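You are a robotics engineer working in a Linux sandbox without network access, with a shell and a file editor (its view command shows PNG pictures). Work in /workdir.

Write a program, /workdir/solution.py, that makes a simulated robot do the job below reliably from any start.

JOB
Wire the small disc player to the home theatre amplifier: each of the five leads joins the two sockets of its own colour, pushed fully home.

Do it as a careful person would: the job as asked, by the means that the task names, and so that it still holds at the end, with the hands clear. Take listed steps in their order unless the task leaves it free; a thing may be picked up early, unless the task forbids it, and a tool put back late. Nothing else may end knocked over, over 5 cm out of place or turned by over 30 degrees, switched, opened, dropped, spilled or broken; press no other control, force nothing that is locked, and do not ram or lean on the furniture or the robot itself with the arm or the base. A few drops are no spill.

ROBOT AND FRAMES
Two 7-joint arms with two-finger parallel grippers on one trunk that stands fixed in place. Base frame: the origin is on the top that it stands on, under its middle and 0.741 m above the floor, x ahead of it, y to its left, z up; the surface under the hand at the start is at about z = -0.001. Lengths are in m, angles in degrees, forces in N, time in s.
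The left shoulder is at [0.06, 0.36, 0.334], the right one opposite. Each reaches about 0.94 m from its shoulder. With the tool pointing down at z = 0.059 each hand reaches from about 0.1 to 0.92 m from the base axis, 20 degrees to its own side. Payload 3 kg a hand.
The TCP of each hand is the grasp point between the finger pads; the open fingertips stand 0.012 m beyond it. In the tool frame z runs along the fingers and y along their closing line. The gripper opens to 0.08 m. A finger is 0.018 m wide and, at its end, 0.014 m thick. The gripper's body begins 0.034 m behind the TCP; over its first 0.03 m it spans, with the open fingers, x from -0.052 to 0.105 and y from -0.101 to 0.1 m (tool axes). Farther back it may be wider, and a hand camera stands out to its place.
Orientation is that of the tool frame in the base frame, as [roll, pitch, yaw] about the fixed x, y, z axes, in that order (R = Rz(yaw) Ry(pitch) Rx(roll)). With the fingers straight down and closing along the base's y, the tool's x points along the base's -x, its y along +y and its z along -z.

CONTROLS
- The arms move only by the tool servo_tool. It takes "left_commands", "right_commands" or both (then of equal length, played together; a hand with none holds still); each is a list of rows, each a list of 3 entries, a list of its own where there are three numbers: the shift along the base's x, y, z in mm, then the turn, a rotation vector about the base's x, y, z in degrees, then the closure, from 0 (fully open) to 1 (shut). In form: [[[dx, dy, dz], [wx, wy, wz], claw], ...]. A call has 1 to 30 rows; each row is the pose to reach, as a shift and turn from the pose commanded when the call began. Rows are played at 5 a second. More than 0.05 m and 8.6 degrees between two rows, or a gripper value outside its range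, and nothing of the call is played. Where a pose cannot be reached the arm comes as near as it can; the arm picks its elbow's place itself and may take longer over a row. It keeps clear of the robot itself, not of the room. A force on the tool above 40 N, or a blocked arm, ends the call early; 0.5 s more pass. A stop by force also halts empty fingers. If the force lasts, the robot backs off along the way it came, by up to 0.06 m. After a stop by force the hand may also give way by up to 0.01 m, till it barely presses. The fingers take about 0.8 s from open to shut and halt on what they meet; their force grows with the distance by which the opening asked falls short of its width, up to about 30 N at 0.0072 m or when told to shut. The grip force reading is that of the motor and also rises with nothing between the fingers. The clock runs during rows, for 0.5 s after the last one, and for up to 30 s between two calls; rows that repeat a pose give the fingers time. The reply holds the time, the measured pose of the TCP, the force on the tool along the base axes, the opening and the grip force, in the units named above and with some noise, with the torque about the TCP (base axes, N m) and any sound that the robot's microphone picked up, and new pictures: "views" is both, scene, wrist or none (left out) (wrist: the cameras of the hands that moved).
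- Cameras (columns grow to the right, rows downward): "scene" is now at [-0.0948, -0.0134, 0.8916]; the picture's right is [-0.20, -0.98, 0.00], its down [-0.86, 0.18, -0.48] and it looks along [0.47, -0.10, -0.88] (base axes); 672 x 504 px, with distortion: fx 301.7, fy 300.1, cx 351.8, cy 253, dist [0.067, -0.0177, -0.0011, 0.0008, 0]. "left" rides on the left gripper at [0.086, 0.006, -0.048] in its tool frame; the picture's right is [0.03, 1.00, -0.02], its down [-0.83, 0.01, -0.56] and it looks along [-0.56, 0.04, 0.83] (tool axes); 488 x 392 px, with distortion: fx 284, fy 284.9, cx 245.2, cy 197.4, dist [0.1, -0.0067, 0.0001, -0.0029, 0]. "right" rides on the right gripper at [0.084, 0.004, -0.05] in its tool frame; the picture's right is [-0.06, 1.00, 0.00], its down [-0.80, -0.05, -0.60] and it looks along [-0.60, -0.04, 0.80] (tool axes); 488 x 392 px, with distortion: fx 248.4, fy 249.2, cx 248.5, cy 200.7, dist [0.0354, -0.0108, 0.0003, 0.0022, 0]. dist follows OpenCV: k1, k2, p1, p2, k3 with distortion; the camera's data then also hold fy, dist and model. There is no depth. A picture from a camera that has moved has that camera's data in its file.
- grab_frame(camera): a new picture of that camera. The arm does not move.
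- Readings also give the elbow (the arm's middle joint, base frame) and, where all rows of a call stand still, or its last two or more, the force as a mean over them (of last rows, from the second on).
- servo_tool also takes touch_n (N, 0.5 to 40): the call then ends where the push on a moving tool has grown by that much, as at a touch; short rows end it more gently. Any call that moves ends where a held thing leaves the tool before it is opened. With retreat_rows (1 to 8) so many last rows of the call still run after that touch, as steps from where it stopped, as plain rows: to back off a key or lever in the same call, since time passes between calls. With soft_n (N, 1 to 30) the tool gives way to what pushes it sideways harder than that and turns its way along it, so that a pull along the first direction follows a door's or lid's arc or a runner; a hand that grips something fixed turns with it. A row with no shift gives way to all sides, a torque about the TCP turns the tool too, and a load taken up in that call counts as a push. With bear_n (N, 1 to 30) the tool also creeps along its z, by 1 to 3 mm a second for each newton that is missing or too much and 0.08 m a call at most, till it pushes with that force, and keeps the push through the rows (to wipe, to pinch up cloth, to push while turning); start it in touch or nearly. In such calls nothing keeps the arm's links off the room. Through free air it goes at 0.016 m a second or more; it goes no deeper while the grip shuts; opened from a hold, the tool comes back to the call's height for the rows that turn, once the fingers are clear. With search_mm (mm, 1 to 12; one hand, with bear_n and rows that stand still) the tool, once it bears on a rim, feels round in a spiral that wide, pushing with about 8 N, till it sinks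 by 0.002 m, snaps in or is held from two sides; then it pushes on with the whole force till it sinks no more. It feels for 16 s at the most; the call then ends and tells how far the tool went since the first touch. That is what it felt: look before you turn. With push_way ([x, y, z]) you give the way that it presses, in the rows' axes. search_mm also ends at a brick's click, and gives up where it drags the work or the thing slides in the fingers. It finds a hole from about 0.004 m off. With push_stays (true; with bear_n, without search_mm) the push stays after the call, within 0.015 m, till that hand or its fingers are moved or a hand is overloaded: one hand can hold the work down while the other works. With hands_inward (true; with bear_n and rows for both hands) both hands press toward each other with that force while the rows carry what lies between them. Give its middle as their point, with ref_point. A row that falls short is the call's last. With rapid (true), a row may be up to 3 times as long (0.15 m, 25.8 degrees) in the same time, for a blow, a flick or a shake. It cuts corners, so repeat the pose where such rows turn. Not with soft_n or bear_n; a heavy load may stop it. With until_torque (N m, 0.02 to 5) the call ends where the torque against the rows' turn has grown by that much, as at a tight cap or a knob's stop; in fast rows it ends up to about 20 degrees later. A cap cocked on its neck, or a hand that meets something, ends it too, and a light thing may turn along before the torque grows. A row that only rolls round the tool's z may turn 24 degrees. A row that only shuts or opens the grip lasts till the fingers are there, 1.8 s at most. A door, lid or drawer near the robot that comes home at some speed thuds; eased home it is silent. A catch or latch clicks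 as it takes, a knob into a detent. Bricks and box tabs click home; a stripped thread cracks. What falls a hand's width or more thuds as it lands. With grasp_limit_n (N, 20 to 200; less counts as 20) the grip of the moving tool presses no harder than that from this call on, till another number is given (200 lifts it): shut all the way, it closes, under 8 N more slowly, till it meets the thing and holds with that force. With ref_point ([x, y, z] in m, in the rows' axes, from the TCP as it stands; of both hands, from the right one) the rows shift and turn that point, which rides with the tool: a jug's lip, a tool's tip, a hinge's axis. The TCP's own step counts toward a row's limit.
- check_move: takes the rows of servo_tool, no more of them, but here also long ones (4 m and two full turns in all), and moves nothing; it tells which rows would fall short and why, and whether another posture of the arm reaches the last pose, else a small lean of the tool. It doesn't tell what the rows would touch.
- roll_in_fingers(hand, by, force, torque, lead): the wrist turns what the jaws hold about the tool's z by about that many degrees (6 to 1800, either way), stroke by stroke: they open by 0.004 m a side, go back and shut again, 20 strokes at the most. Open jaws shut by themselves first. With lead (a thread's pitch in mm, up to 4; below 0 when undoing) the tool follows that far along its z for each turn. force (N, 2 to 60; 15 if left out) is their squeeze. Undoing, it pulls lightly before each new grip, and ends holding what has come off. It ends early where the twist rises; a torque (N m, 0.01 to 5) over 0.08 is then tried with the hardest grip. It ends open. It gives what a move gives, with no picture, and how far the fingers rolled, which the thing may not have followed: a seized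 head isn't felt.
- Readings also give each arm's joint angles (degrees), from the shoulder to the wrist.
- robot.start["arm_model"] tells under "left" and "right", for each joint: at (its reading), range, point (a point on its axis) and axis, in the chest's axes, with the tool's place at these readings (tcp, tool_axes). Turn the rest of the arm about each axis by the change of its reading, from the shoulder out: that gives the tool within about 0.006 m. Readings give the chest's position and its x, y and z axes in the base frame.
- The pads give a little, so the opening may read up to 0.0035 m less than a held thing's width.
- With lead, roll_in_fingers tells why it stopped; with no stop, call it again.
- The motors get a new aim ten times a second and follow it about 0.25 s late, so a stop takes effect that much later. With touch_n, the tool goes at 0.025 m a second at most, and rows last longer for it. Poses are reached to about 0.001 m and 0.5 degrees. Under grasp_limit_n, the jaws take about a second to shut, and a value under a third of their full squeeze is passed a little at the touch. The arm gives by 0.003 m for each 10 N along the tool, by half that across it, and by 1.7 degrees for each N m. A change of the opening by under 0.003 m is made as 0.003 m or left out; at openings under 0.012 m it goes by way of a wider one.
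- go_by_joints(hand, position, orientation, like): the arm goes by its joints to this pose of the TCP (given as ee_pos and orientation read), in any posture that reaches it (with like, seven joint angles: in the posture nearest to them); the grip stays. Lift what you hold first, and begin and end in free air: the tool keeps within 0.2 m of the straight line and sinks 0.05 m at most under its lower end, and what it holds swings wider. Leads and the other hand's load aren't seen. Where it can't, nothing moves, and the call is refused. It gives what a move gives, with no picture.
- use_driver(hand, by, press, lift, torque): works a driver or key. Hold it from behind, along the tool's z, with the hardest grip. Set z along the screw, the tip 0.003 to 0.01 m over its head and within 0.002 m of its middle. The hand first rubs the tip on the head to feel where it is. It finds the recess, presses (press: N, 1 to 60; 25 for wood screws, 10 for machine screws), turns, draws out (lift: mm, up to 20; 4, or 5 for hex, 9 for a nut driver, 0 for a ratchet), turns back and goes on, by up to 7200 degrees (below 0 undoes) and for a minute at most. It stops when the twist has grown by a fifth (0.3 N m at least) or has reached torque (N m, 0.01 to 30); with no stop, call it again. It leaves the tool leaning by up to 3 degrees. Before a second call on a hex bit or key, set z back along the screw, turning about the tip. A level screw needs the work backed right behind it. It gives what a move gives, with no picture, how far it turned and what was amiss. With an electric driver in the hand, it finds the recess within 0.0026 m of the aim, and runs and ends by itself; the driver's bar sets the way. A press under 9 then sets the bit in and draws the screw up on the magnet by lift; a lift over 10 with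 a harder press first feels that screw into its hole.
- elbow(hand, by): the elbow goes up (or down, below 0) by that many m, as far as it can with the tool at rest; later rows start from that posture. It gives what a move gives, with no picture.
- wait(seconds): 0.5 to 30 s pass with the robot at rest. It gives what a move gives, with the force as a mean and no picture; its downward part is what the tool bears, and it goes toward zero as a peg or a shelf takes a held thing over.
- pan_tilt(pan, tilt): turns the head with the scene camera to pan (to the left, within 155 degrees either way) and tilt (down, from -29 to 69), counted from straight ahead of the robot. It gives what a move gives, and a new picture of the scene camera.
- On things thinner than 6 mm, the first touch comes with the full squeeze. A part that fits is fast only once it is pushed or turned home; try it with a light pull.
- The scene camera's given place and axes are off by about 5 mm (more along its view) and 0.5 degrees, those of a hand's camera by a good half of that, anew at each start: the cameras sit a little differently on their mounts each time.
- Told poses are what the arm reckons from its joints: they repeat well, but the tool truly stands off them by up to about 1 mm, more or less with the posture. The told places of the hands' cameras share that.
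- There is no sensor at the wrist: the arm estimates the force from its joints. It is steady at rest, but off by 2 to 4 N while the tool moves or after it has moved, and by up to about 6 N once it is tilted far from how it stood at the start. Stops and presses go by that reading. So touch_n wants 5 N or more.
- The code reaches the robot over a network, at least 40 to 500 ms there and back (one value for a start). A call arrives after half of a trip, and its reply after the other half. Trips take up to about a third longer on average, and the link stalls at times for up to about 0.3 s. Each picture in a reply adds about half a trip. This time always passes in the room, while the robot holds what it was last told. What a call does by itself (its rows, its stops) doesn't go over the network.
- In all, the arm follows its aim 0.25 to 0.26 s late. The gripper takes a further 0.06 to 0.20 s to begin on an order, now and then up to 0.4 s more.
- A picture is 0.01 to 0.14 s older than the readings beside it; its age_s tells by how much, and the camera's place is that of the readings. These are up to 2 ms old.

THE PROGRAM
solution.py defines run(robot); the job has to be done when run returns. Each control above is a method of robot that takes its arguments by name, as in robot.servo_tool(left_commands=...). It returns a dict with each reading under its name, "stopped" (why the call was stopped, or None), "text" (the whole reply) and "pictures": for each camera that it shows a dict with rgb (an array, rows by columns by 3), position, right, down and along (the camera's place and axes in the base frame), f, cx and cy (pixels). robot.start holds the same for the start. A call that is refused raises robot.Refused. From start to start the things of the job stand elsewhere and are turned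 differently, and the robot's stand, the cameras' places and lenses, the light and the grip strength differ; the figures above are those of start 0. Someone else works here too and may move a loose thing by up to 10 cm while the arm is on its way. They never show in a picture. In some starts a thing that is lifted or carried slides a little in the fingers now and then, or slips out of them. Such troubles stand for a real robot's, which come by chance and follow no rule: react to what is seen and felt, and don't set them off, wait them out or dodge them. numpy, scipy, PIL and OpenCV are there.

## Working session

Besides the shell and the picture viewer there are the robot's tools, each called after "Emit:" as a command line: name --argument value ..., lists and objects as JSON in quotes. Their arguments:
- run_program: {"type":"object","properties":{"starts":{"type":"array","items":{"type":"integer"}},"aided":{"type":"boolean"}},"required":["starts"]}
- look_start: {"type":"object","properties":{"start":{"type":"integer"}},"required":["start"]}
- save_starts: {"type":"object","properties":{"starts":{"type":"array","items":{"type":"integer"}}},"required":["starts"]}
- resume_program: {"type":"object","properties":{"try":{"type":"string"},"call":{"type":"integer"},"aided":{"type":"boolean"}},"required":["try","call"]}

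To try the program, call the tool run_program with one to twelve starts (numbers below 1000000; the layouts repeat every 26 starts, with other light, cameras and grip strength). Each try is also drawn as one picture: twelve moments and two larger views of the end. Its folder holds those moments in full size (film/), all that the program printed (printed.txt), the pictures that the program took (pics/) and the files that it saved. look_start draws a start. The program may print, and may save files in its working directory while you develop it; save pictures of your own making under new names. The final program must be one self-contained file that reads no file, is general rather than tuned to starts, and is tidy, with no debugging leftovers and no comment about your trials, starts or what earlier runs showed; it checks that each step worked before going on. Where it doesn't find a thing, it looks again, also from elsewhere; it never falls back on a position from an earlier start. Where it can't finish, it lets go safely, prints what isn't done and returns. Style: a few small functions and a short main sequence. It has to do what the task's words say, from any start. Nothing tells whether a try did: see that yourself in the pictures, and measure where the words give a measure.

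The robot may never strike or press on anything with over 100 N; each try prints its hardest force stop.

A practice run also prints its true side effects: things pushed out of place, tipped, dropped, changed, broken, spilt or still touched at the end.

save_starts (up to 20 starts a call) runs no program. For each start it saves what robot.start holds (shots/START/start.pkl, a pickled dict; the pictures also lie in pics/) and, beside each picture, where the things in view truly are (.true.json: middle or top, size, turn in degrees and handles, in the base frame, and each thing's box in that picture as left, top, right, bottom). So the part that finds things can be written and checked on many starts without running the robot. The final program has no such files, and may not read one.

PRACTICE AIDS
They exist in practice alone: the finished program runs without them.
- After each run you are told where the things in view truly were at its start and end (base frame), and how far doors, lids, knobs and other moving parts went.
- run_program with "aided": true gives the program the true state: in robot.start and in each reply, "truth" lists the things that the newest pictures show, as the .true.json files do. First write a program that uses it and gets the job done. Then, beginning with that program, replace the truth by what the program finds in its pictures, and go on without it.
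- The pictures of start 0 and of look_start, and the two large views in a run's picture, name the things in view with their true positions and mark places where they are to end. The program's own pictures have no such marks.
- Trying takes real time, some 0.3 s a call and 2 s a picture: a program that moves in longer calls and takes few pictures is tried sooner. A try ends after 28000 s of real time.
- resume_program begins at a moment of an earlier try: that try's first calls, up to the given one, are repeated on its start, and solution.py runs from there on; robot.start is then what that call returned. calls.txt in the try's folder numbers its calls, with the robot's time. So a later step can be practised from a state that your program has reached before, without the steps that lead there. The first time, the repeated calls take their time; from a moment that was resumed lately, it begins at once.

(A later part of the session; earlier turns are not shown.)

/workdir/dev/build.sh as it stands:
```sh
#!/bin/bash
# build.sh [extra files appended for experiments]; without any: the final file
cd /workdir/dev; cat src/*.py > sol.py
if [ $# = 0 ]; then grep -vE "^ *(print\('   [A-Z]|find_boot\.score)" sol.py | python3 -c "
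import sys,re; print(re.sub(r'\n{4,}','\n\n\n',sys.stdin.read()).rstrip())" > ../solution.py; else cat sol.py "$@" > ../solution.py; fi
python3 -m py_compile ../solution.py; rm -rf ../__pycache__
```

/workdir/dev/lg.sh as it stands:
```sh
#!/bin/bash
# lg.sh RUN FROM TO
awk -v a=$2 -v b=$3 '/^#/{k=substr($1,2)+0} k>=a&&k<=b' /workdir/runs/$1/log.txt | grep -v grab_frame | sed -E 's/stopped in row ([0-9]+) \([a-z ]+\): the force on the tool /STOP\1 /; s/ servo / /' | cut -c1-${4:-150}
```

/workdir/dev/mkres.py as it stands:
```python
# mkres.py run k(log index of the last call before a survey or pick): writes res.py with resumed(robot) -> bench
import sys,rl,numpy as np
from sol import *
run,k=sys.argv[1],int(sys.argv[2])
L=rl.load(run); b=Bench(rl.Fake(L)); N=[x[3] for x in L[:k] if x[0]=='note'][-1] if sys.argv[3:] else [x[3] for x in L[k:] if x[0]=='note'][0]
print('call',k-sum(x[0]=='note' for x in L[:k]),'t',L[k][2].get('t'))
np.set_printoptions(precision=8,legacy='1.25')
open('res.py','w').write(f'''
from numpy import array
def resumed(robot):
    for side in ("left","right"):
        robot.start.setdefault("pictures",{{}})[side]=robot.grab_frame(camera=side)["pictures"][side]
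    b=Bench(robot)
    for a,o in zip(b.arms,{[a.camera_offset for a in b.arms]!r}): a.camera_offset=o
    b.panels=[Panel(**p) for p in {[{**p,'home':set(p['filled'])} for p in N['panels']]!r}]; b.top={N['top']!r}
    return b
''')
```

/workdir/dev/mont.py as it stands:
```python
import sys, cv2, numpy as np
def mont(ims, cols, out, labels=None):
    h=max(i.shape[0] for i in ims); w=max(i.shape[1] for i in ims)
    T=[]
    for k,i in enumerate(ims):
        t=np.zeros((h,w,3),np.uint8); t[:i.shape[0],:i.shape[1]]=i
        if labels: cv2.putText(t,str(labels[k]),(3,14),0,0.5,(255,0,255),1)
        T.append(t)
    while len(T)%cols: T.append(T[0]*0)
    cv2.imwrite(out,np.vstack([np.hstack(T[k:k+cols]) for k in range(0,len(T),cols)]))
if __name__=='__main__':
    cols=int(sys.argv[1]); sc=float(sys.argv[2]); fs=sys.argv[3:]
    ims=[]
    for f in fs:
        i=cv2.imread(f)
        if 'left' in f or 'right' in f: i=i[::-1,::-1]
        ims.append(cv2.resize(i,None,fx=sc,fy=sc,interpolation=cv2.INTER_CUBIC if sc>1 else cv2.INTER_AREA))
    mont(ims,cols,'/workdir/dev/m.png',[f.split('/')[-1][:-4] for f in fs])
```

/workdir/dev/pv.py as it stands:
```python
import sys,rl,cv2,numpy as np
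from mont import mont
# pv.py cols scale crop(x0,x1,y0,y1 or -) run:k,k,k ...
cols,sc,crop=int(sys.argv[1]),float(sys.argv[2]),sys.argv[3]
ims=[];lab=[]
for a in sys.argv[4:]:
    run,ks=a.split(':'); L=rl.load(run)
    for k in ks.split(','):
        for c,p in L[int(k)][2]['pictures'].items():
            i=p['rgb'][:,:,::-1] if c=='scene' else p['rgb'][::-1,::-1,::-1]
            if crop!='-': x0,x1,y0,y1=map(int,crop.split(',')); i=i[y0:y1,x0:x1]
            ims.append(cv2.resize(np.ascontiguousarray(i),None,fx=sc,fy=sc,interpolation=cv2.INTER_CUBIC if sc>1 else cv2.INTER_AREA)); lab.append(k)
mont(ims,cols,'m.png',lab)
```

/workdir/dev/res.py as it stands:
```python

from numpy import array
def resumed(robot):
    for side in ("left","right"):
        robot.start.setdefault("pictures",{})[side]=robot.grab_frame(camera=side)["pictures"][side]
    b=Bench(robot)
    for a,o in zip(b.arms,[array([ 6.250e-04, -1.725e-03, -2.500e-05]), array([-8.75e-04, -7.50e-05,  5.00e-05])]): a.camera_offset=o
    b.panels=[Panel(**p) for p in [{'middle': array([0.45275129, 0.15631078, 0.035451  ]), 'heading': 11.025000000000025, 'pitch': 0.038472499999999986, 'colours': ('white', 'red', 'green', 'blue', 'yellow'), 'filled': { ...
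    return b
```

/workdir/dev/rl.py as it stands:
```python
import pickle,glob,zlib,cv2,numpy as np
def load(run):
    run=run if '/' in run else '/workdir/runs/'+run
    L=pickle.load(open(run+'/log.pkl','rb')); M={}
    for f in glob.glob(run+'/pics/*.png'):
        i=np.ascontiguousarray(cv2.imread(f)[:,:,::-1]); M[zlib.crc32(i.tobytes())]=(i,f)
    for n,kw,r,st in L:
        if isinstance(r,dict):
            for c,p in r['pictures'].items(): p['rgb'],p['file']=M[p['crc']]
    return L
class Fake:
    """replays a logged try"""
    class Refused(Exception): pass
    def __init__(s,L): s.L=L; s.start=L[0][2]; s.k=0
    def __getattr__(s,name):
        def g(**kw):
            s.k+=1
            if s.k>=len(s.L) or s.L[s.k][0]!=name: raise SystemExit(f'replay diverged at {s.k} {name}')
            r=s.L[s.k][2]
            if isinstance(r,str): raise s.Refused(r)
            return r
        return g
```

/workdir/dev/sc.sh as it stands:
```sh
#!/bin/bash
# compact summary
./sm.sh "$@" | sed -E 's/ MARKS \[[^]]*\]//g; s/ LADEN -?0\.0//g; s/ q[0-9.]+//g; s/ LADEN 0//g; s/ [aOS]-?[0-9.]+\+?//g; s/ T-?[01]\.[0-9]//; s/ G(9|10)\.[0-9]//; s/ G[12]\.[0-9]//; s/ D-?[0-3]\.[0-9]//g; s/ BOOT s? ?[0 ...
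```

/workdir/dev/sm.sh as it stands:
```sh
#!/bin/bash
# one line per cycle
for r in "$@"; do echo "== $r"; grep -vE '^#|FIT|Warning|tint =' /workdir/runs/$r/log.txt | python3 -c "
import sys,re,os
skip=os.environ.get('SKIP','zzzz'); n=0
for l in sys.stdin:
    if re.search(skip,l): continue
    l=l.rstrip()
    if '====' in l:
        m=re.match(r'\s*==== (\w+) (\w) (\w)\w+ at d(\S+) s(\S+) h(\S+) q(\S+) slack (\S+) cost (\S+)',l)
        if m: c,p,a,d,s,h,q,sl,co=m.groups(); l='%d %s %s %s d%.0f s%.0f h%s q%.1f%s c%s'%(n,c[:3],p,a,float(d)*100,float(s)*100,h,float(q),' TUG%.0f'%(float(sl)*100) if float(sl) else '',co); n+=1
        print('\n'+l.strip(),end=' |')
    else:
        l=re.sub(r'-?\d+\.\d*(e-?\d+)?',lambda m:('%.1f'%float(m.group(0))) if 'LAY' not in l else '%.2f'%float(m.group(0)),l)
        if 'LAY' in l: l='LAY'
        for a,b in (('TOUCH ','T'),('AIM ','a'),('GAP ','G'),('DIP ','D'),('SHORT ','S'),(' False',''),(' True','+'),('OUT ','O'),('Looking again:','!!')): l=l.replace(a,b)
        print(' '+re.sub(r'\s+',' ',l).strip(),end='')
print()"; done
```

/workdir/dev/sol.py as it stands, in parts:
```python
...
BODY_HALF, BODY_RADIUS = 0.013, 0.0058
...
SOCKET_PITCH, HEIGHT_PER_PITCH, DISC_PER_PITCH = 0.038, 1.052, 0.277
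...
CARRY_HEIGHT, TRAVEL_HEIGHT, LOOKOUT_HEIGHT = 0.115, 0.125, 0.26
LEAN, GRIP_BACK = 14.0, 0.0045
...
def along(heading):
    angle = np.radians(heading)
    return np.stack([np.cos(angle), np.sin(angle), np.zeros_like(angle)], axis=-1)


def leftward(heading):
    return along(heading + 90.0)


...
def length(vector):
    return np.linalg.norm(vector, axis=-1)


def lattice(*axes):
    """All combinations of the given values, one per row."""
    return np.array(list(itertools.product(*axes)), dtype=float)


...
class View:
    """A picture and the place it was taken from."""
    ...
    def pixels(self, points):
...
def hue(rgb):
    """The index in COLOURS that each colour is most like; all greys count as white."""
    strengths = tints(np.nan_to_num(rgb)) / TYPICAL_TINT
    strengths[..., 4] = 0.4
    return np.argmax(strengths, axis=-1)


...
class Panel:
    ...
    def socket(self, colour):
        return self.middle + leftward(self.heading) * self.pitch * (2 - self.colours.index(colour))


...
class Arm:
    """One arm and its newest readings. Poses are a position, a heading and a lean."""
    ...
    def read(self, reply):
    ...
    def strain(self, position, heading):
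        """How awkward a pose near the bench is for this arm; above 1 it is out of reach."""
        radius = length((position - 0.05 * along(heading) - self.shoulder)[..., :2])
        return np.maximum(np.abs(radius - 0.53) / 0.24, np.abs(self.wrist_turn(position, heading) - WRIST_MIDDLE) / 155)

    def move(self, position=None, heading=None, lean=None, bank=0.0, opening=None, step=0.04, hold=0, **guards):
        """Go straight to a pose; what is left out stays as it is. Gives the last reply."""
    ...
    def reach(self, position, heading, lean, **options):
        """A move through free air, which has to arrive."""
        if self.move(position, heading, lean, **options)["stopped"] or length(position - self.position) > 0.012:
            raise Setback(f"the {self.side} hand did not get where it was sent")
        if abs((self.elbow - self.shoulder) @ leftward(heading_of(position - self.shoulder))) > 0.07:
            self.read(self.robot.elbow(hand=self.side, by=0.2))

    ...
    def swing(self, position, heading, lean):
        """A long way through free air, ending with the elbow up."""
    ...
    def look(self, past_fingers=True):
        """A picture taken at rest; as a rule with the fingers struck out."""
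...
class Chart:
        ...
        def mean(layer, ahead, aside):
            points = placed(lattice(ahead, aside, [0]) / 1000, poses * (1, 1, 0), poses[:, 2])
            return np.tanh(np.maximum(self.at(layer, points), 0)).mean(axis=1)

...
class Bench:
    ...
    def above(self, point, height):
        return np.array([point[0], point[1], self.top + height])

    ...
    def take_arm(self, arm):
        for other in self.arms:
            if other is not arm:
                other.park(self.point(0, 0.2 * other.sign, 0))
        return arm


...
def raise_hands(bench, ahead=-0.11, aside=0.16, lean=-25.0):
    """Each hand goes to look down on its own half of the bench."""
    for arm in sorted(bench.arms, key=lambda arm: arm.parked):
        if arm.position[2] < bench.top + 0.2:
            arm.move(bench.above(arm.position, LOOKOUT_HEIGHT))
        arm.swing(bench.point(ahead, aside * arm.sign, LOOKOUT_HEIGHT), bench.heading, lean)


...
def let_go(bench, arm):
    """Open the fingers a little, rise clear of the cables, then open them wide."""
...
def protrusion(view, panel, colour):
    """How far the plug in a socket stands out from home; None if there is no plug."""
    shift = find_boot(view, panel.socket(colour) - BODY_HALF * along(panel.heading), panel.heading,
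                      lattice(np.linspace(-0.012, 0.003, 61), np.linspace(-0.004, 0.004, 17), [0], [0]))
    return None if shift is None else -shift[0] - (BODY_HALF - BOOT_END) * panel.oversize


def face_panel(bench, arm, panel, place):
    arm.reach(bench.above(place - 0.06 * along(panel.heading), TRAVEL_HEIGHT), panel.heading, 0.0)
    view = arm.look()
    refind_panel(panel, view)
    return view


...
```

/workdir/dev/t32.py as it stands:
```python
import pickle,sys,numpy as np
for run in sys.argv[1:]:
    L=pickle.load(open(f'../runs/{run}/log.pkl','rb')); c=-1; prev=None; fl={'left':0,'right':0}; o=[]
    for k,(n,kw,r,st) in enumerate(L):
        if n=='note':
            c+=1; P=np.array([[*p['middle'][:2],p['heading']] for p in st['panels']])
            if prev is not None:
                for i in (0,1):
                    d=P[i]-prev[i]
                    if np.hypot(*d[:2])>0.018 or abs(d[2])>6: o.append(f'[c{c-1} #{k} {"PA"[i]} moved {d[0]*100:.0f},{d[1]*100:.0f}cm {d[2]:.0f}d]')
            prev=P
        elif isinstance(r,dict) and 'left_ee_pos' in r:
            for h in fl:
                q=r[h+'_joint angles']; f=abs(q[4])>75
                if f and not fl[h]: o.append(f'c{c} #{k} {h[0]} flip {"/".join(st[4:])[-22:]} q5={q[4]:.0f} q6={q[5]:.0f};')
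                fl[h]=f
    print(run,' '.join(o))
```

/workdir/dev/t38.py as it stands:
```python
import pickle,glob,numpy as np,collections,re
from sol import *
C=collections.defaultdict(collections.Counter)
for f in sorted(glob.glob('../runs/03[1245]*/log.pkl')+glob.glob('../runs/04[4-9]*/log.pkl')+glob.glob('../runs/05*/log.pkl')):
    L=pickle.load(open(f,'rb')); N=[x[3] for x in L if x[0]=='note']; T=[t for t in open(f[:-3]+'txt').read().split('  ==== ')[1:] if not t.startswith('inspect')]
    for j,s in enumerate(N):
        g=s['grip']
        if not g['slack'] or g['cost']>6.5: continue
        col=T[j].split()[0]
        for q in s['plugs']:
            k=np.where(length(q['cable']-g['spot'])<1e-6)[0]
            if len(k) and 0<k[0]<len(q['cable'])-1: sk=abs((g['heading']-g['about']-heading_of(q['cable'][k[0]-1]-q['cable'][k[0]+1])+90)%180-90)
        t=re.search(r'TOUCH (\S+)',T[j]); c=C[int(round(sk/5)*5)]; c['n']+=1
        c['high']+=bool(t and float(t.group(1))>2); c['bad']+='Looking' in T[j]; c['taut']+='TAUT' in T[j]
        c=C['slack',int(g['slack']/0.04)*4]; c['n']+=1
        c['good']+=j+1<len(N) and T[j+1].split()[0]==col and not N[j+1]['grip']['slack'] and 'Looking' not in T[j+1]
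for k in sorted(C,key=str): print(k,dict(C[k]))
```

```bash
cd /workdir/dev; sed -i "s/g\['about'\]/g.get('about',0)/" t38.py; python3 t38.py; python3 - <<'E'
import pickle,numpy as np
L=pickle.load(open('../runs/044_start125/log.pkl','rb')); c=-1
for k,(n,kw,r,st) in enumerate(L):
    if n=='note': c+=1; continue
    if isinstance(r,dict) and 'left_ee_pos' in r and c>27:
        if r['stopped'] and 'as much as was asked' not in r['stopped'] or max(np.linalg.norm(r[h+'_wrist_force']) for h in('left','right'))>9: print(c,k,'/'.join(st[3:]),r['left_wrist_force'],r['right_wrist_force'],(r['stopped'] or '')[:80])
E
awk '/====/{c++} /FIT/&&c>27&&/0.012/{printf "%d:%s ",c-1,$NF}' ../runs/044_start125/log.txt
```

```text
('slack', 12) {'n': 46, 'good': 20}
('slack', 16) {'n': 17, 'good': 2}
('slack', 20) {'n': 14, 'good': 3}
('slack', 24) {'n': 9, 'good': 2}
('slack', 4) {'n': 173, 'good': 120}
('slack', 8) {'n': 73, 'good': 41}
0 {'n': 305, 'high': 3, 'bad': 30, 'taut': 18}
25 {'n': 27, 'high': 21, 'bad': 13, 'taut': 3}
37 1391 deal_with/deal_with/pick_up/reach/move [0.7, -0.4, -1.9] [0.0, -1.2, 3.2] stopped in row 2 (right hand): the force on the tool passed its limit at 40 N (t
38 1414 deal_with/deal_with/pick_up/reach/move [1.6, -1.3, 0.0] [3.0, -0.9, -1.6] stopped in row 2 (left hand): the force on the tool passed its limit at 40 N (th
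27:True 27:True 28:True 28:True 29:True 29:True 30:True 30:True 31:False 31:True 32:False 32:True 33:False 33:True 34:False 34:True 35:False 35:True 36:False 36:True 37:False 37:True 38:False 38:True 39:False 39:True 40:False 40:True 41:False 41:True 42:False 42:True 43:False 43:True 
```

```bash
cd /workdir/dev; ./lg.sh 044_start125 1170 1222 135 | grep -vE 'look|MARKS|AIM|GAP'; python3 pv.py 4 0.7 - 044_start125:1182,1186,1193,1195,$(awk '/^#12[0-3][0-9] grab/{printf "%s,",substr($1,2)}' ../runs/044_start125/log.txt | cut -d, -f1-8)
```

```text
   LAY [ 0.3562 -0.0194 -0.0096] -6.831250000000001
#1172 lay_down/<genexpr> r t2133.0 p[0.3041, 0.0165, 0.1057] o[-179.9, 0.3, -93.9] F[2.7, 1.3, 0.9] g0.0021  
#1173 lay_down/<genexpr> r t2140.7 p[0.4639, -0.0326, 0.1455] o[179.6, 0.0, 173.3] F[1.3, -0.4, -0.7] g0.0019  
#1174 lay_down/<genexpr> r t2148.3 p[0.3554, -0.0196, 0.014] o[-179.7, 0.0, 173.1] F[2.0, 0.5, 0.1] g0.0019  
#1175 lay_down/press r t2151.7 p[0.3556, -0.0183, 0.0064] o[-179.7, 0.0, 173.1] F[1.4, -1.2, 0.6] g0.0019  STOP12 changed by as much as
#1176 lay_down r t2153.5 p[0.3555, -0.0186, 0.0069] o[-179.7, 0.1, 173.1] F[1.9, -0.5, -0.3] g0.0756  
#1177 shed_cable r t2156.0 p[0.3556, -0.0186, 0.0502] o[-179.7, 0.1, 173.1] F[2.2, -0.1, -0.1] g0.0756  
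#1180 shed_cable r t2160.9 p[0.3553, -0.0192, 0.1154] o[-179.6, 0.1, 173.2] F[0.6, -0.2, -1.0] g0.0758  
   LADEN 1.0
#1183 shed_cable r t2166.5 p[0.3634, 0.0404, 0.1158] o[114.8, -0.1, 173.1] F[2.9, -0.9, 1.9] g0.0758  
#1184 shed_cable r t2169.3 p[0.3635, 0.0403, 0.1153] o[-179.7, -0.2, 173.2] F[0.0, -1.7, -0.5] g0.0448  
   LADEN 0.0
#1187 let_go r t2171.8 p[0.3509, 0.0424, 0.1153] o[-180.0, -0.1, 173.2] F[2.2, -1.1, 0.8] g0.0448  
#1188 let_go r t2173.1 p[0.3511, 0.0424, 0.1151] o[-180.0, -0.2, 173.2] F[2.2, -1.0, 0.7] g0.0798  
#1189 survey/raise_hands r t2174.7 p[0.3509, 0.0416, 0.2515] o[-180.0, -0.1, 173.2] F[1.5, 1.8, -0.5] g0.0798  
#1190 survey/raise_hands/swing go_by r t2177.7 p[0.4309, -0.2746, 0.2509] o[-180.0, -24.9, -167.0] F[1.8, -0.5, -0.2] g0.0798  
#1191 survey/raise_hands/swing go_by l t2180.9 p[0.3586, 0.038, 0.2502] o[-179.7, -25.2, -166.9] F[3.1, 0.2, 0.7] g0.08  
   FIT [0.4899 0.05   0.034 ] 11.04 0.03839 [0.95 0.68 0.52 0.59 0.98] 0.012 True
   FIT [ 0.5137 -0.236   0.0314] 15.37 0.03855 [0.75 1.   0.83 0.43 0.43] 0.012 True
  ==== red A left at d0.091 s0.005 h-90 q1.08 slack 0.052 cost 11.6
#1197 pick_up/take_arm/park/swing go_by r t2188.1 p[0.5838, -0.2824, 0.5838] o[-179.9, 74.9, -171.8] F[3.4, 0.1, 0.2] g0.0798  
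#1198 pick_up l t2190.0 p[0.3585, 0.038, 0.25] o[179.8, -24.9, -166.6] F[3.1, 0.2, 0.8] g0.0123  
#1199 pick_up/swing go_by l t2192.6 p[0.4003, -0.0586, 0.1155] o[179.8, 0.0, 102.4] F[1.1, 0.4, -0.5] g0.0123  
#1202 pick_up/reach l t2196.3 p[0.4009, -0.0581, 0.0802] o[179.9, 0.1, 102.6] F[2.2, 1.2, 0.6] g0.0123  
#1203 pick_up/reach l t2199.7 p[0.4015, -0.058, 0.0173] o[-179.8, -0.1, 102.9] F[1.2, 0.1, 1.3] g0.0123  
#1204 pick_up/press l t2203.0 p[0.402, -0.058, 0.0084] o[-179.9, -0.2, 102.9] F[3.2, 1.0, 2.1] g0.0123  STOP13 changed by as much as wa
   TOUCH 6.020845775708968
#1205 pick_up l t2204.4 p[0.4023, -0.0574, 0.0084] o[-180.0, -0.2, 103.0] F[5.2, 1.9, 2.2] g0.0019  
#1206 pick_up/reach l t2205.8 p[0.3999, -0.0593, 0.0294] o[-179.9, -0.2, 102.9] F[1.5, 0.3, -1.2] g0.0017  
#1209 pick_up l t2208.5 p[0.4001, -0.0595, 0.0295] o[-179.9, -0.2, 102.9] F[1.4, 0.2, -1.3] g0.0118  
#1210 shed_cable l t2210.1 p[0.4003, -0.0594, 0.0507] o[-179.9, -0.1, 102.9] F[1.6, -0.5, -1.8] g0.0118  
#1213 shed_cable l t2215.1 p[0.4003, -0.059, 0.115] o[-179.9, -0.2, 102.9] F[1.1, 0.8, -1.4] g0.0118  
   LADEN 0.0
#1216 let_go l t2217.5 p[0.398, -0.0479, 0.1155] o[-179.9, -0.1, 102.9] F[1.9, 0.1, -0.9] g0.0118  
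#1217 let_go l t2219.1 p[0.3979, -0.0478, 0.1151] o[-179.9, -0.2, 102.9] F[2.0, 0.1, -1.0] g0.08  
Looking again: the fingers took another cable than the red one.
#1218 survey/raise_hands l t2220.8 p[0.3976, -0.0475, 0.2508] o[-179.9, -0.1, 102.9] F[3.1, 0.4, -0.2] g0.08  
#1219 survey/raise_hands/swing go_by l t2223.4 p[0.3581, 0.038, 0.2502] o[-179.9, -25.1, -166.7] F[3.2, -0.6, 0.3] g0.08  
#1220 survey/raise_hands/swing go_by r t2226.5 p[0.4317, -0.2734, 0.2505] o[-179.7, -25.1, -166.9] F[1.3, 0.0, 0.5] g0.0798  
   FIT [0.4904 0.0499 0.0335] 11.14 0.03839 [0.97 0.66 0.49 0.58 0.98] 0.012 True
```

View /workdir/dev/m.png

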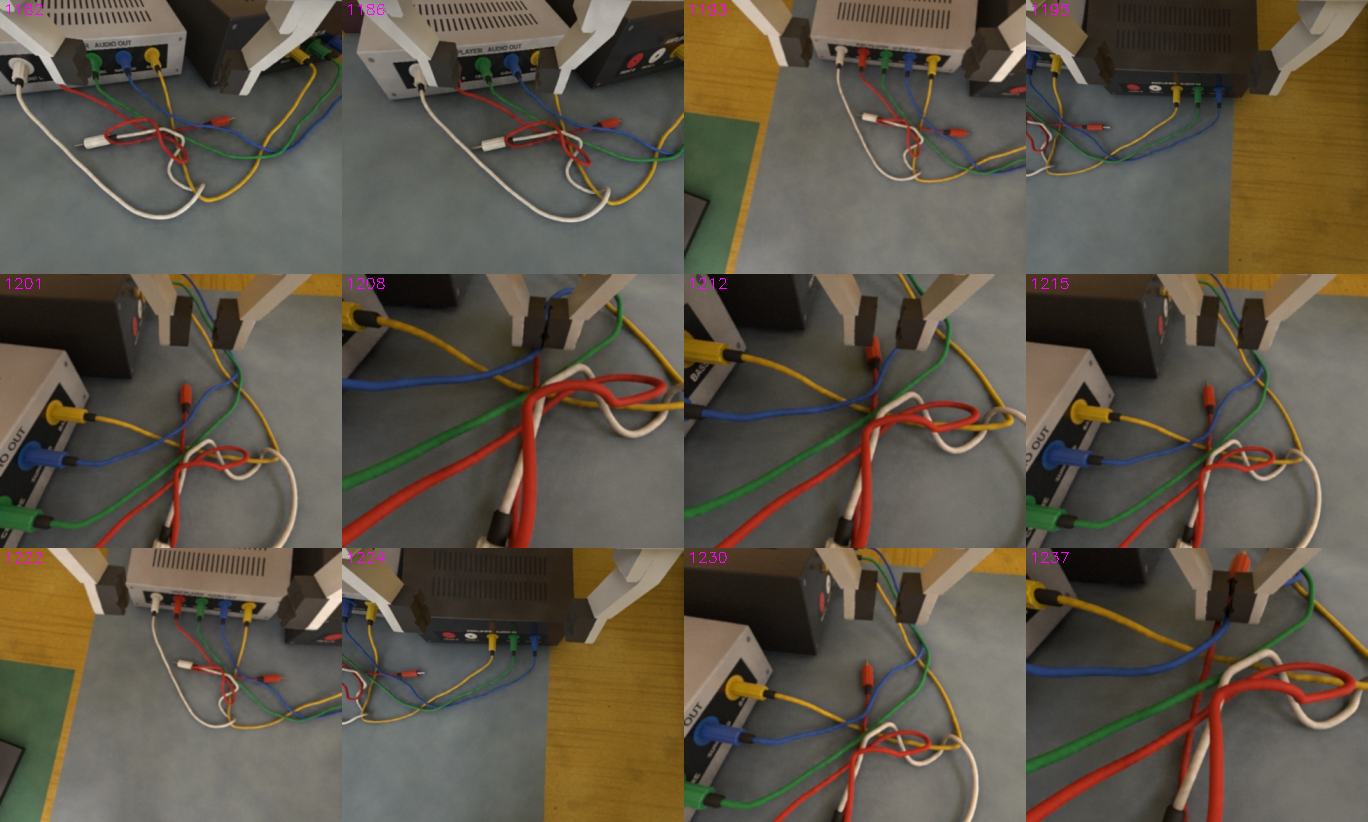

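```bash
cd /workdir/dev; ./lg.sh 044_start125 1233 1243 135 | grep -vE 'look|MARKS|AIM'; for s in 118 119 120 121 122 123 124 126 127 128 129; do ./sc.sh 044_start$s | tr ';' '\n' | grep -E '^==|!!|TAUT|LADEN|TUG(1[4-9]|2)|BOOT|REFU|RISE' | sed 's/==== inspect All ten plugs are home.//; s/go_by_joints it found no way there//' | paste -sd';' ; python3 t32.py 044_start$s | grep -oE '\[c[^]]*\]' | paste -sd' '; done
```

```text
#1233 pick_up/press l t2248.7 p[0.4041, -0.0659, 0.006] o[-179.8, 0.2, 105.8] F[1.8, 1.3, 2.2] g0.0116  STOP15 changed by as much as wa
   TOUCH 3.6208457757089687
#1234 pick_up l t2249.9 p[0.403, -0.0656, 0.0066] o[-179.9, 0.2, 105.7] F[2.6, 1.4, 2.1] g0.0027  
   GAP 2.7
#1235 pick_up/reach l t2251.3 p[0.403, -0.0664, 0.0293] o[179.9, -0.2, 105.7] F[3.2, 0.1, -0.7] g0.0027  
   LAY [ 0.2814 -0.1603 -0.0096] -66.78875
#1238 lay_down/<genexpr> l t2257.9 p[0.4045, -0.0643, 0.1038] o[179.8, -0.2, 105.8] F[5.2, 2.6, -4.1] g0.0025  
#1239 lay_down/<genexpr> l t2265.4 p[0.2904, -0.1835, 0.1135] o[-180.0, -0.1, 113.3] F[4.8, 5.6, -5.0] g0.0025  
#1240 lay_down/<genexpr> l t2270.5 p[0.2808, -0.1618, 0.0183] o[-179.7, 0.3, 112.9] F[3.5, -0.5, -0.6] g0.0021  
#1241 lay_down/press l t2274.0 p[0.2807, -0.1629, 0.0086] o[-179.8, 0.3, 112.9] F[1.6, 0.4, 2.5] g0.0021  STOP12 changed by as much as 
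#1242 lay_down l t2275.8 p[0.2802, -0.1623, 0.0086] o[-179.9, 0.2, 112.8] F[0.6, -1.5, 0.4] g0.0445  
#1243 shed_cable l t2278.3 p[0.2809, -0.162, 0.0509] o[-179.8, 0.3, 112.9] F[2.5, -0.4, -1.7] g0.0445  
== 044_start118;5 red P r d4 s-8 h3 TUG8 c4.0HALF T3.1 RISE 12.0 RISE 24.0 G0.0 !! notalone.;6 red P l d5 s-8 h0 TUG18 c4.8HALF LAY;8 red A r d12 s21 h21 c0.6 REFUSED ;10 gre A l d17 s20 h-69 c0.9HALF T10.3 !! beside.;16 blu P l d12 s-24 h-42 c0.5HALF LAY LADEN -1.0;17 blu A l d16 s-30 h-50 c0.6 D-4.0 LAY LADEN -1.0 !! plug sits askew in the fingers.;18 blu A l d13 s-27 h0 c0.7 !! notsent.;
[c0 #89 P moved 2,-0cm 4d] [c2 #207 P moved 2,1cm -11d]
== 044_start119;5 red A r d4 s-17 h2 TUG4 c3.9 T3.1 !! another.;10 gre P r d11 s18 h71 TUG9 c4.4 T2.6 LAY TAUT;12 gre P r d8 s16 h66 TUG26 c6.4 RISE 12.0 RISE 24.0 LAY TAUT;14 gre P r d15 s15 h84 c5.7 T2.2 D-7.0 LAY LADEN 1.0 !! plug sits askew in the fingers.;

== 044_start120;7 red P l d4 s-12 h-12 TUG14 c3.7HALF LAY;12 gre A r d17 s17 h2 c0.7HALF LAY LADEN 1.0;

== 044_start121;9 red A l d8 s-15 h-31 TUG14 c4.2 LAY;16 blu P l d8 s-22 h-22 c0.6HALF LAY LADEN -1.0;

== 044_start122;

== 044_start123;

== 044_start124;2 yel A l d20 s-16 h-110 TUG7 c2.6 LAY LADEN 1.0;14 gre A l d24 s-1 h-126 c0.7 LAY LADEN 1.0 !! plug does not find its socket.;16 blu P r d11 s-26 h51 c0.9HALF LAY LADEN 1.0;

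== 044_start126;1 yel P r d9 s26 h18 c0.6 D-9.5 LAY LADEN -1.0 !! plug sits askew in the fingers.;5 whi P r d5 s15 h2 c0.6 D-10.5 LAY LADEN -1.0 !! plug sits askew in the fingers.;12 red P r d22 s8 h89 c0.7 BOOT p 5.6;16 blu A l d9 s-25 h-10 c0.8 BOOT p 1.9;

== 044_start127;14 blu P l d11 s-26 h-49 c0.5HALF LAY LADEN -1.0;
[c6 #338 P moved 3,1cm -10d]
== 044_start128;2 yel A r d8 s-0 h-3 c0.6 D-5.5 LAY LADEN 1.0 !! plug sits askew in the fingers.;5 whi A r d16 s14 h36 c0.6 D-9.0 LAY !! plug sits askew in the fingers.;9 red P l d6 s-12 h-11 TUG15 c4.5HALF LAY;11 red A l d13 s-11 h-72 TUG9 c2.8 LAY LADEN 1.0;17 blu P l d5 s-22 h-49 TUG8 c3.5HALF T3.2 RISE 12.0 RISE 24.0 G0.0 !! notalone.;18 blu P l d5 s-21 h-47 TUG24 c6.8HALF T3.3 LAY;19 blu P l d20 s-18 h-99 c0.8HALF LAY LADEN 1.0;20 blu P l d25 s-5 h-103 c5.8 T3.5 LAY LADEN -1.0 !! plug was taken too high up.;21 blu P l d23 s1 h-26 c0.6 T4.1 LAY LADEN -1.0 !! plug was taken too high up.;23 blu A l d17 s-11 h-97 TUG5 c2.8 T3.3 RISE 12.0 LAY;24 blu A l d20 s-18 h-109 c0.8 REFUSED ;

== 044_start129;6 blu P l d10 s-17 h-9 c0.6HALF LAY LADEN 1.0;13 gre A r d13 s21 h-2 c0.8HALF LAY LADEN -1.0;
```

```bash
cd /workdir/dev; sed -n 299,345p ../runs/044_start125/log.txt | grep -E 'LAY|lay_down|press' | cut -c1-110; for r in 031 032 034 035 044; do echo -n "$r: "; cat ../runs/${r}_*/log.txt | grep -E 'DIP' | awk '{n++; if($2=="None")a++; else if($2<=-4)b++; else if($2>=16)c++} END{print n,a+0,b+0,c+0}'; done; python3 - <<'E'
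import pickle,glob,numpy as np
from sol import *
o=[]
for f in sorted(glob.glob('../runs/03[1245]*/log.pkl')+glob.glob('../runs/044*/log.pkl')):
    N=[x[3] for x in pickle.load(open(f,'rb')) if x[0]=='note']
    if not N: continue
    c=[n['panels'][0]['middle']+0.088*along(n['panels'][0]['heading']) for n in (N[0],N[-1])]
    o.append((round(100*length((c[1]-c[0])[:2]),1),round(N[-1]['panels'][0]['heading']-N[0]['panels'][0]['heading']),f[17:-8]))
print(' '.join('%s/%s(%s)'%x for x in sorted(o)[::-1][:22]))
E
ks=""; for s in 118 119 126 128; do ks="$ks 044_start$s:$(grep -B1 -E 'DIP -([4-9]|1[0-9])' ../runs/044_start$s/log.txt | grep grab | sed -E 's/^#([0-9]+).*/\1/' | paste -sd,)"; done; python3 pv.py 3 1.3 70,420,0,260 $ks
```

```text
#240 pick_up/press servo l t434.7 p[0.3185, 0.057, 0.0056] o[179.9, 0.0, 138.9] F[-0.8, -0.2, 2.2] g0.0122  st
   LAY [ 0.3489  0.0068 -0.0096] 12.845625000000002
#245 lay_down/<genexpr> servo l t443.9 p[0.3189, 0.0572, 0.1053] o[-179.8, -0.2, 139.4] F[0.7, -0.7, -2.1] g0.
#246 lay_down/<genexpr> servo l t451.6 p[0.4534, 0.0307, 0.2102] o[-180.0, -0.1, -167.5] F[-0.2, -1.7, -0.9] g
#247 lay_down/<genexpr> servo l t461.3 p[0.3491, 0.0063, 0.0153] o[179.9, -0.1, -167.0] F[1.1, -0.6, 0.4] g0.0
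#248 lay_down/press servo l t464.5 p[0.3494, 0.0062, 0.0061] o[179.9, -0.1, -167.0] F[0.5, -0.2, 1.4] g0.0023 
#249 lay_down servo l t466.3 p[0.3491, 0.0064, 0.0071] o[179.9, -0.1, -167.0] F[0.3, -0.5, 0.6] g0.0758  
031: 129 1 6 0
032: 79 0 1 0
034: 174 2 5 3
035: 138 0 2 2
044: 135 0 6 0
13.4/22(56) 4.9/15(94) 4.2/-4(39) 4.1/-8(40) 4.0/-8(118) 3.9/-7(49) 3.8/19(115) 3.7/-8(127) 3.3/0(125) 2.7/13(104) 2.6/-2(45) 2.6/-2(45) 2.6/-2(123) 2.5/17(60) 2.4/-7(38) 2.3/2(106) 2.3/-7(116) 2.1/-2(86) 1.9/-2(120) 1.6/0(29) 1.6/-1(114) 1.4/6(113)
```

View /workdir/dev/m.png

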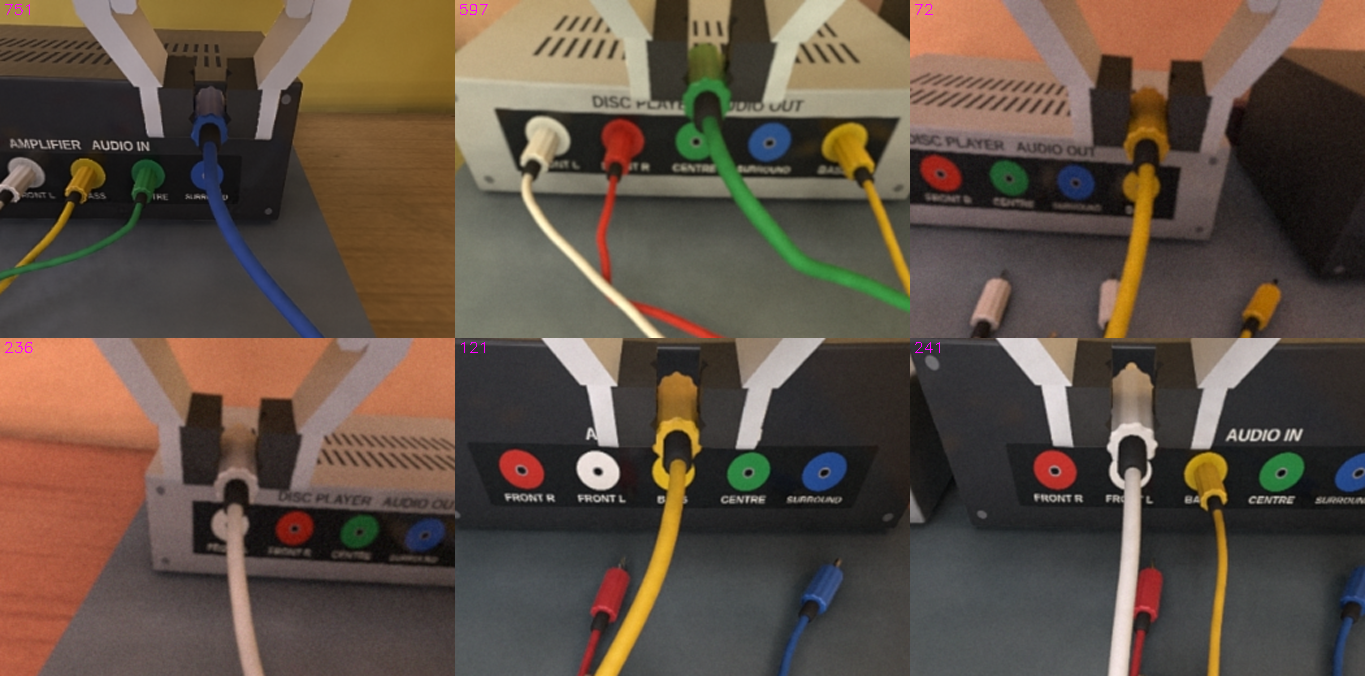

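```bash
cd /workdir/dev; cat > t39.py <<'E'
import pickle,glob,sys,numpy as np
from sol import *
for s in sys.argv[1:]:
    f=[f for f in sorted(glob.glob(f'../runs/0*_start{s}/log.pkl')) if pickle.load(open(f,'rb'))[0][2]['t']==0][-1]
    N=[x[3] for x in pickle.load(open(f,'rb')) if x[0]=='note']; h0=N[0]['panels'][0]['heading']; o=[]
    ce=lambda n,i:n['panels'][i]['middle']+0.088*along(n['panels'][i]['heading'])
    for j,n in enumerate(N):
        t=' '.join('%.1f,%.1f,%d'%((ce(n,i)-ce(N[0],i))@along(h0)*100,(ce(n,i)-ce(N[0],i))@leftward(h0)*100,round(n['panels'][i]['heading'])) for i in (0,1))
        if j==0 or max(length(ce(n,i)-ce(N[j-1],i)) for i in (0,1))>0.005: o.append(f'c{j}[{t}]')
    print(s,int(s)%26,' '.join(o))
E
python3 t39.py 118 40 39 49 127 94 115 45 123 38 116
```

```text
118 14 c0[0.0,0.0,0 0.0,0.0,-6] c1[1.9,0.2,4 0.1,-0.1,-7] c3[4.0,-0.3,-8 0.1,-0.0,-7] c20[3.9,-0.6,-8 1.2,-0.3,-5]
40 14 c0[0.0,0.0,-1 0.0,0.0,-5] c1[2.0,0.8,3 0.0,-0.0,-5] c5[4.0,0.1,-8 0.4,0.1,-6]
39 13 c0[0.0,0.0,12 0.0,0.0,11] c2[0.5,0.1,13 -0.1,-0.0,11] c14[0.6,4.1,8 -0.0,0.0,11]
49 23 c0[0.0,0.0,-3 0.0,0.0,-14] c1[1.6,0.2,2 -0.1,-0.0,-14] c5[3.9,-0.4,-10 -0.0,0.0,-14]
127 23 c0[0.0,0.0,-4 0.0,0.0,-14] c7[3.5,-0.4,-12 -0.1,0.1,-14]
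94 16 c0[0.0,0.0,-5 0.0,0.0,10] c3[4.3,0.7,8 0.0,-0.0,10]
115 11 c0[0.0,0.0,-18 0.0,0.0,6] c2[3.2,0.9,-1 0.0,-0.0,6] c13[3.8,1.1,2 0.1,0.0,6]
45 19 c0[0.0,0.0,0 0.0,0.0,-1] c2[0.1,0.0,0 0.9,0.1,-2] c4[1.6,0.4,3 0.8,0.1,-2] c10[2.6,0.1,-2 1.1,0.1,-3]
123 19 c0[0.0,0.0,0 0.0,0.0,-1] c4[1.4,0.2,4 0.1,0.0,-1] c6[2.6,0.3,-2 0.0,0.0,-1]
38 12 c0[0.0,0.0,0 0.0,0.0,-8] c3[0.6,0.0,2 -0.0,0.0,-8] c4[2.4,-0.0,-7 0.0,-0.0,-8]
116 12 c0[0.0,0.0,1 0.0,0.0,-8] c1[0.6,0.1,2 0.1,-0.0,-8] c3[2.4,-0.1,-7 0.1,0.1,-8]
```

```bash
cd /workdir/runs/044_start118; ls film | tail -4; python3 -c "
import cv2,glob
f=sorted(glob.glob('film/*'))
i=cv2.imread('film.png'); print(i.shape); h=i.shape[0]; cv2.imwrite('/workdir/dev/m.png',i[int(h*0.6):])"
```

```text
08_997s.png
09_1229s.png
10_1515s.png
11_1798s.png
(1000, 1280, 3)
```

View /workdir/dev/m.png

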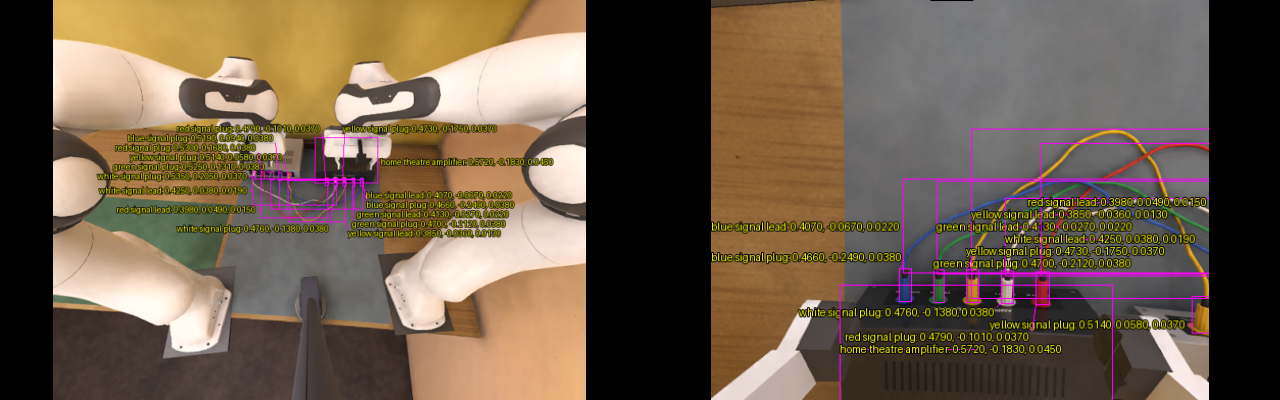

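```bash
cd /workdir/dev; cat > x14.py <<'E'
def run(robot):
    b=resumed(robot); panel=b.panels[0]; print(panel.filled)
    raise_hands(b)
    before = b.above(panel.middle - 0.06 * along(panel.heading), TRAVEL_HEIGHT)
    arm = b.take_arm(min(b.arms, key=lambda arm: arm.strain(before, panel.heading))); arm.swing(before, panel.heading, 0.0)
    for colour in list(panel.filled)*2:
        print('out',protrusion(face_panel(b,arm,panel,panel.middle),panel,colour))
        at=panel.socket(colour)-(BODY_HALF+GRIP_BACK+0.002)*along(panel.heading)
        arm.reach(b.above(at,0.08),panel.heading,LEAN+2,opening=0.02,hold=2,touch_n=15)
        arm.reach(b.above(at,HEIGHT_PER_PITCH*panel.pitch+0.005),panel.heading,LEAN+2,touch_n=10)
        arm.move(opening=0.0)
        for k in range(3): arm.move(arm.position-0.012*along(panel.heading),step=0.002)
        let_go(b,arm)
    face_panel(b,arm,panel,panel.middle); raise_hands(b); b.arms[0].look()
E
grep -n -B7 '====' ../runs/044_start118/log.txt | grep -E 'raise_hands/swing|====' | sed -n 1,9p | cut -c1-80; python3 mkres.py 044_start118 202; ./build.sh res.py x14.py dbg2.py dbg.py
```

```text
23-#18 survey/raise_hands/swing go_by r t33.8 p[0.3637, -0.1806, 0.2583] o[179.8
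30:  ==== yellow P left at d0.089 s0.000 h-51 q1.15 slack 0.000 cost 0.5
105-#84 survey/raise_hands/swing go_by r t145.0 p[0.3781, -0.1849, 0.2587] o[-17
112:  ==== yellow A left at d0.136 s-0.026 h-42 q1.17 slack 0.000 cost 0.6
159-#125 survey/raise_hands/swing go_by r t219.3 p[0.378, -0.1847, 0.2586] o[180
166:  ==== white P left at d0.084 s0.140 h-4 q1.43 slack 0.000 cost 0.6
255-#202 survey/raise_hands/swing go_by r t351.6 p[0.3735, -0.1649, 0.2587] o[-1
262:  ==== white A left at d0.102 s0.058 h40 q1.44 slack 0.102 cost 3.3
297-#235 survey/raise_hands/swing go_by r t420.9 p[0.3742, -0.1654, 0.2583] o[-1
call 199 t 351.6
```

Emit:
resume_program --try "044_start118" --call 199

```text
start 118: the program ran to its end; ended at 476 s after 66 calls; force stops 0; side effects: none; picture: runs/045_start118/film.png
truly, at the start (base frame, m): green signal lead middle [0.307, 0.299, 0.001]; green signal plug middle [0.435, 0.271, 0.004], turned 82.0 degrees; green signal plug middle [0.368, 0.201, 0.004], turned 12.0 degrees; white signal lead middle [0.284, 0.1, 0.001]; white signal plug middle [0.414, 0.117, 0.004], turned 85.0 degrees; white signal plug middle [0.409, 0.059, 0.004], turned 83.0 degrees; yellow signal lead middle [0.31, 0.072, 0.003]; yellow signal plug middle [0.394, -0.024, 0.004], turned 36.0 degrees; yellow signal plug middle [0.356, -0.043, 0.004], turned 48.0 degrees; red signal lead middle [0.279, -0.079, 0.001]; red signal plug middle [0.452, -0.093, 0.004], turned 86.0 degrees; red signal plug middle [0.331, -0.145, 0.004], turned 84.0 degrees; blue signal lead middle [0.248, -0.207, 0.001]; blue signal plug middle [0.358, -0.25, 0.004], turned 42.0 degrees; blue signal plug middle [0.331, -0.315, 0.004], turned 18.0 degrees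; small disc player middle [0.583, 0.123, 0.031], turned -90.0 degrees
truly, at the end (base frame, m): green signal lead middle [0.307, 0.299, 0.001]; green signal plug middle [0.435, 0.271, 0.004], turned 82.0 degrees; green signal plug middle [0.368, 0.201, 0.004], turned 12.0 degrees; white signal lead middle [0.269, 0.122, 0.009]; white signal plug middle [0.425, 0.215, 0.038], turned 82.0 degrees; white signal plug middle [0.312, 0.041, 0.004], turned 145.0 degrees; yellow signal lead middle [0.326, -0.054, 0.016]; yellow signal plug middle [0.406, 0.066, 0.038], turned 85.0 degrees; yellow signal plug middle [0.463, -0.171, 0.038], turned 84.0 degrees; red signal lead middle [0.279, -0.079, 0.001]; red signal plug middle [0.452, -0.093, 0.004], turned 86.0 degrees; red signal plug middle [0.331, -0.145, 0.004], turned 84.0 degrees; blue signal lead middle [0.248, -0.207, 0.001]; blue signal plug middle [0.358, -0.25, 0.004], turned 42.0 degrees; blue signal plug middle [0.331, -0.315, 0.004], turned 18.0 degrees; small disc player middle [0.514, 0.129, 0.031], turned -97.0 degrees
{'white', 'yellow'}
out 0.0002944078947368377
out 0.0005444078947368379
out 0.0002944078947368377
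out 0.0005444078947368379
```

```bash
cd /workdir/dev; ./lg.sh 045_start118 0 90 120 | grep -E '^#[0-9]+  [lr]|FIT|out|\{' | sed -E 's/ o\[[^]]*\]//' | cut -c1-90
```

```text
{'white', 'yellow'}
   FIT [0.5333 0.1323 0.0387] -8.11 0.03714 [1.48 1.28 0.97 1.14 1.33] 0.024 True
out 0.0002944078947368377
#12  l t372.2 p[0.5247, 0.2096, 0.0417] F[1.2, 1.4, -0.7] g0.0099  
#13  l t374.4 p[0.5145, 0.2088, 0.0422] F[6.6, -2.0, -0.7] g0.0099  
#14  l t376.7 p[0.5029, 0.2111, 0.0421] F[5.4, -3.3, -0.6] g0.0099  
#15  l t378.7 p[0.4913, 0.2125, 0.0418] F[6.9, -2.7, -0.6] g0.0099  
   FIT [0.5066 0.1346 0.0386] -3.48 0.03714 [1.44 1.25 0.97 1.12 1.28] 0.024 True
out 0.0005444078947368379
#25  l t398.3 p[0.4824, 0.0618, 0.0433] F[1.0, 1.6, -1.0] g0.0099  
#26  l t400.6 p[0.4731, 0.0632, 0.0435] F[8.1, 3.6, 0.0] g0.0099  
#27  l t402.8 p[0.4611, 0.0635, 0.0434] F[7.7, 4.2, -0.1] g0.0099  
#28  l t405.1 p[0.4485, 0.0638, 0.0435] F[8.9, 0.5, -0.7] g0.0099  
   FIT [0.4782 0.1352 0.0383] -7.37 0.03714 [1.46 1.3  1.01 1.18 1.36] 0.024 True
out 0.0002944078947368377
#37  l t422.8 p[0.4683, 0.2119, 0.0423] F[2.1, 4.0, -0.6] g0.0099  
#38  l t424.9 p[0.4587, 0.2115, 0.0423] F[6.6, -1.2, -0.5] g0.0097  
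#39  l t427.0 p[0.4468, 0.2135, 0.0427] F[6.8, -2.4, 0.0] g0.0099  
#40  l t429.1 p[0.4354, 0.215, 0.0425] F[7.7, -3.3, -1.3] g0.0099  
   FIT [0.4512 0.1376 0.0385] -2.70 0.03714 [1.42 1.25 0.98 1.12 1.28] 0.024 True
out 0.0005444078947368379
#52  l t452.5 p[0.4279, 0.0644, 0.043] F[0.8, 0.0, -1.9] g0.0099  
#53  l t454.6 p[0.4195, 0.0662, 0.0428] F[6.4, 5.0, -2.0] g0.0099  
#54  l t456.6 p[0.4068, 0.0663, 0.043] F[8.4, 2.3, -2.0] g0.0099  
#55  l t458.7 p[0.3951, 0.0669, 0.0431] F[9.1, 3.0, 0.5] g0.0099  
   FIT [0.4247 0.1385 0.0387] -6.84 0.03714 [1.4  1.25 0.98 1.12 1.3 ] 0.024 True
```

```bash
cd /workdir/dev; cat > t40.py <<'E'
import rl,numpy as np,glob,os,pickle,cv2,re
from sol import *
from mont import mont
if not os.path.exists('held.pkl'):
  out=[]
  for f in sorted(glob.glob('../runs/03[45]*/log.pkl')+glob.glob('../runs/044*/log.pkl')):
    L=rl.load(os.path.dirname(f)); rob=rl.Fake(L); arms={h:Arm(rob,h) for h in('left','right')}; c=-1
    T=[t for t in open(f[:-3]+'txt').read().split('  ==== ')[1:] if not t.startswith('inspect')]
    for k,(n,kw,r,st) in enumerate(L):
        c+=n=='note'
        if isinstance(r,str): continue
        if 'left_ee_pos' in r: last=r
        if n=='grab_frame' and ('holds_colour' in st):
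            h=kw['camera']; arm=arms[h]; arm.read(last)
            out.append(dict(run=f[17:-8],k=k,pic=r['pictures'][h],pos=arm.position,rot=arm.rotation,gap=float(arm.gap),off=arm.camera_offset,col=T[c].split()[0],res='T'*('TAUT' in T[c])+'A'*('another' in T[c])))
  pickle.dump(out,open('held.pkl','wb'))
D=pickle.load(open('held.pkl','rb')); ims=[];lab=[]
for d in D:
    view=View(d['pic'],d['rot'].apply(d['off'])); edge=d['gap']/2+0.0118
    cable, white = (view.colour(d['pos'] + d['rot'].apply(points)) for points in (lattice([0.012, 0.013, 0.014], [-0.0007, 0, 0.0007], np.linspace(-0.008, 0.01, 7)),lattice([0.009], [-edge, edge], [0, 0.003, 0.006])))
    white = np.median(white, axis=0); cable = np.median(cable.reshape(9, -1, 3), axis=0) * white.mean() / (white + 1)
    h=hue(cable); s=''.join('rgbyw'[k] if k<4 or c.max()>0.5*white.mean() else '.' for k,c in zip(h,cable))
    if d['col'][0] in s and (set(s)-{'.',d['col'][0]} or d['res']):
        c,r=view.pixels(d['pos']+d['rot'].apply([[0.012,0,0.005]]))
        ims.append(cv2.getRectSubPix(d['pic']['rgb'],(140,150),(float(c[0]),float(r[0])))[::-1,::-1,::-1].copy()); lab.append(f"{d['col'][0]} {s} {d['res']} {d['gap']*1e4:.0f}")
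print(len(D),len(ims)); mont(ims,10,'m.png',lab)
E
python3 t40.py
```

```text
243 33
```

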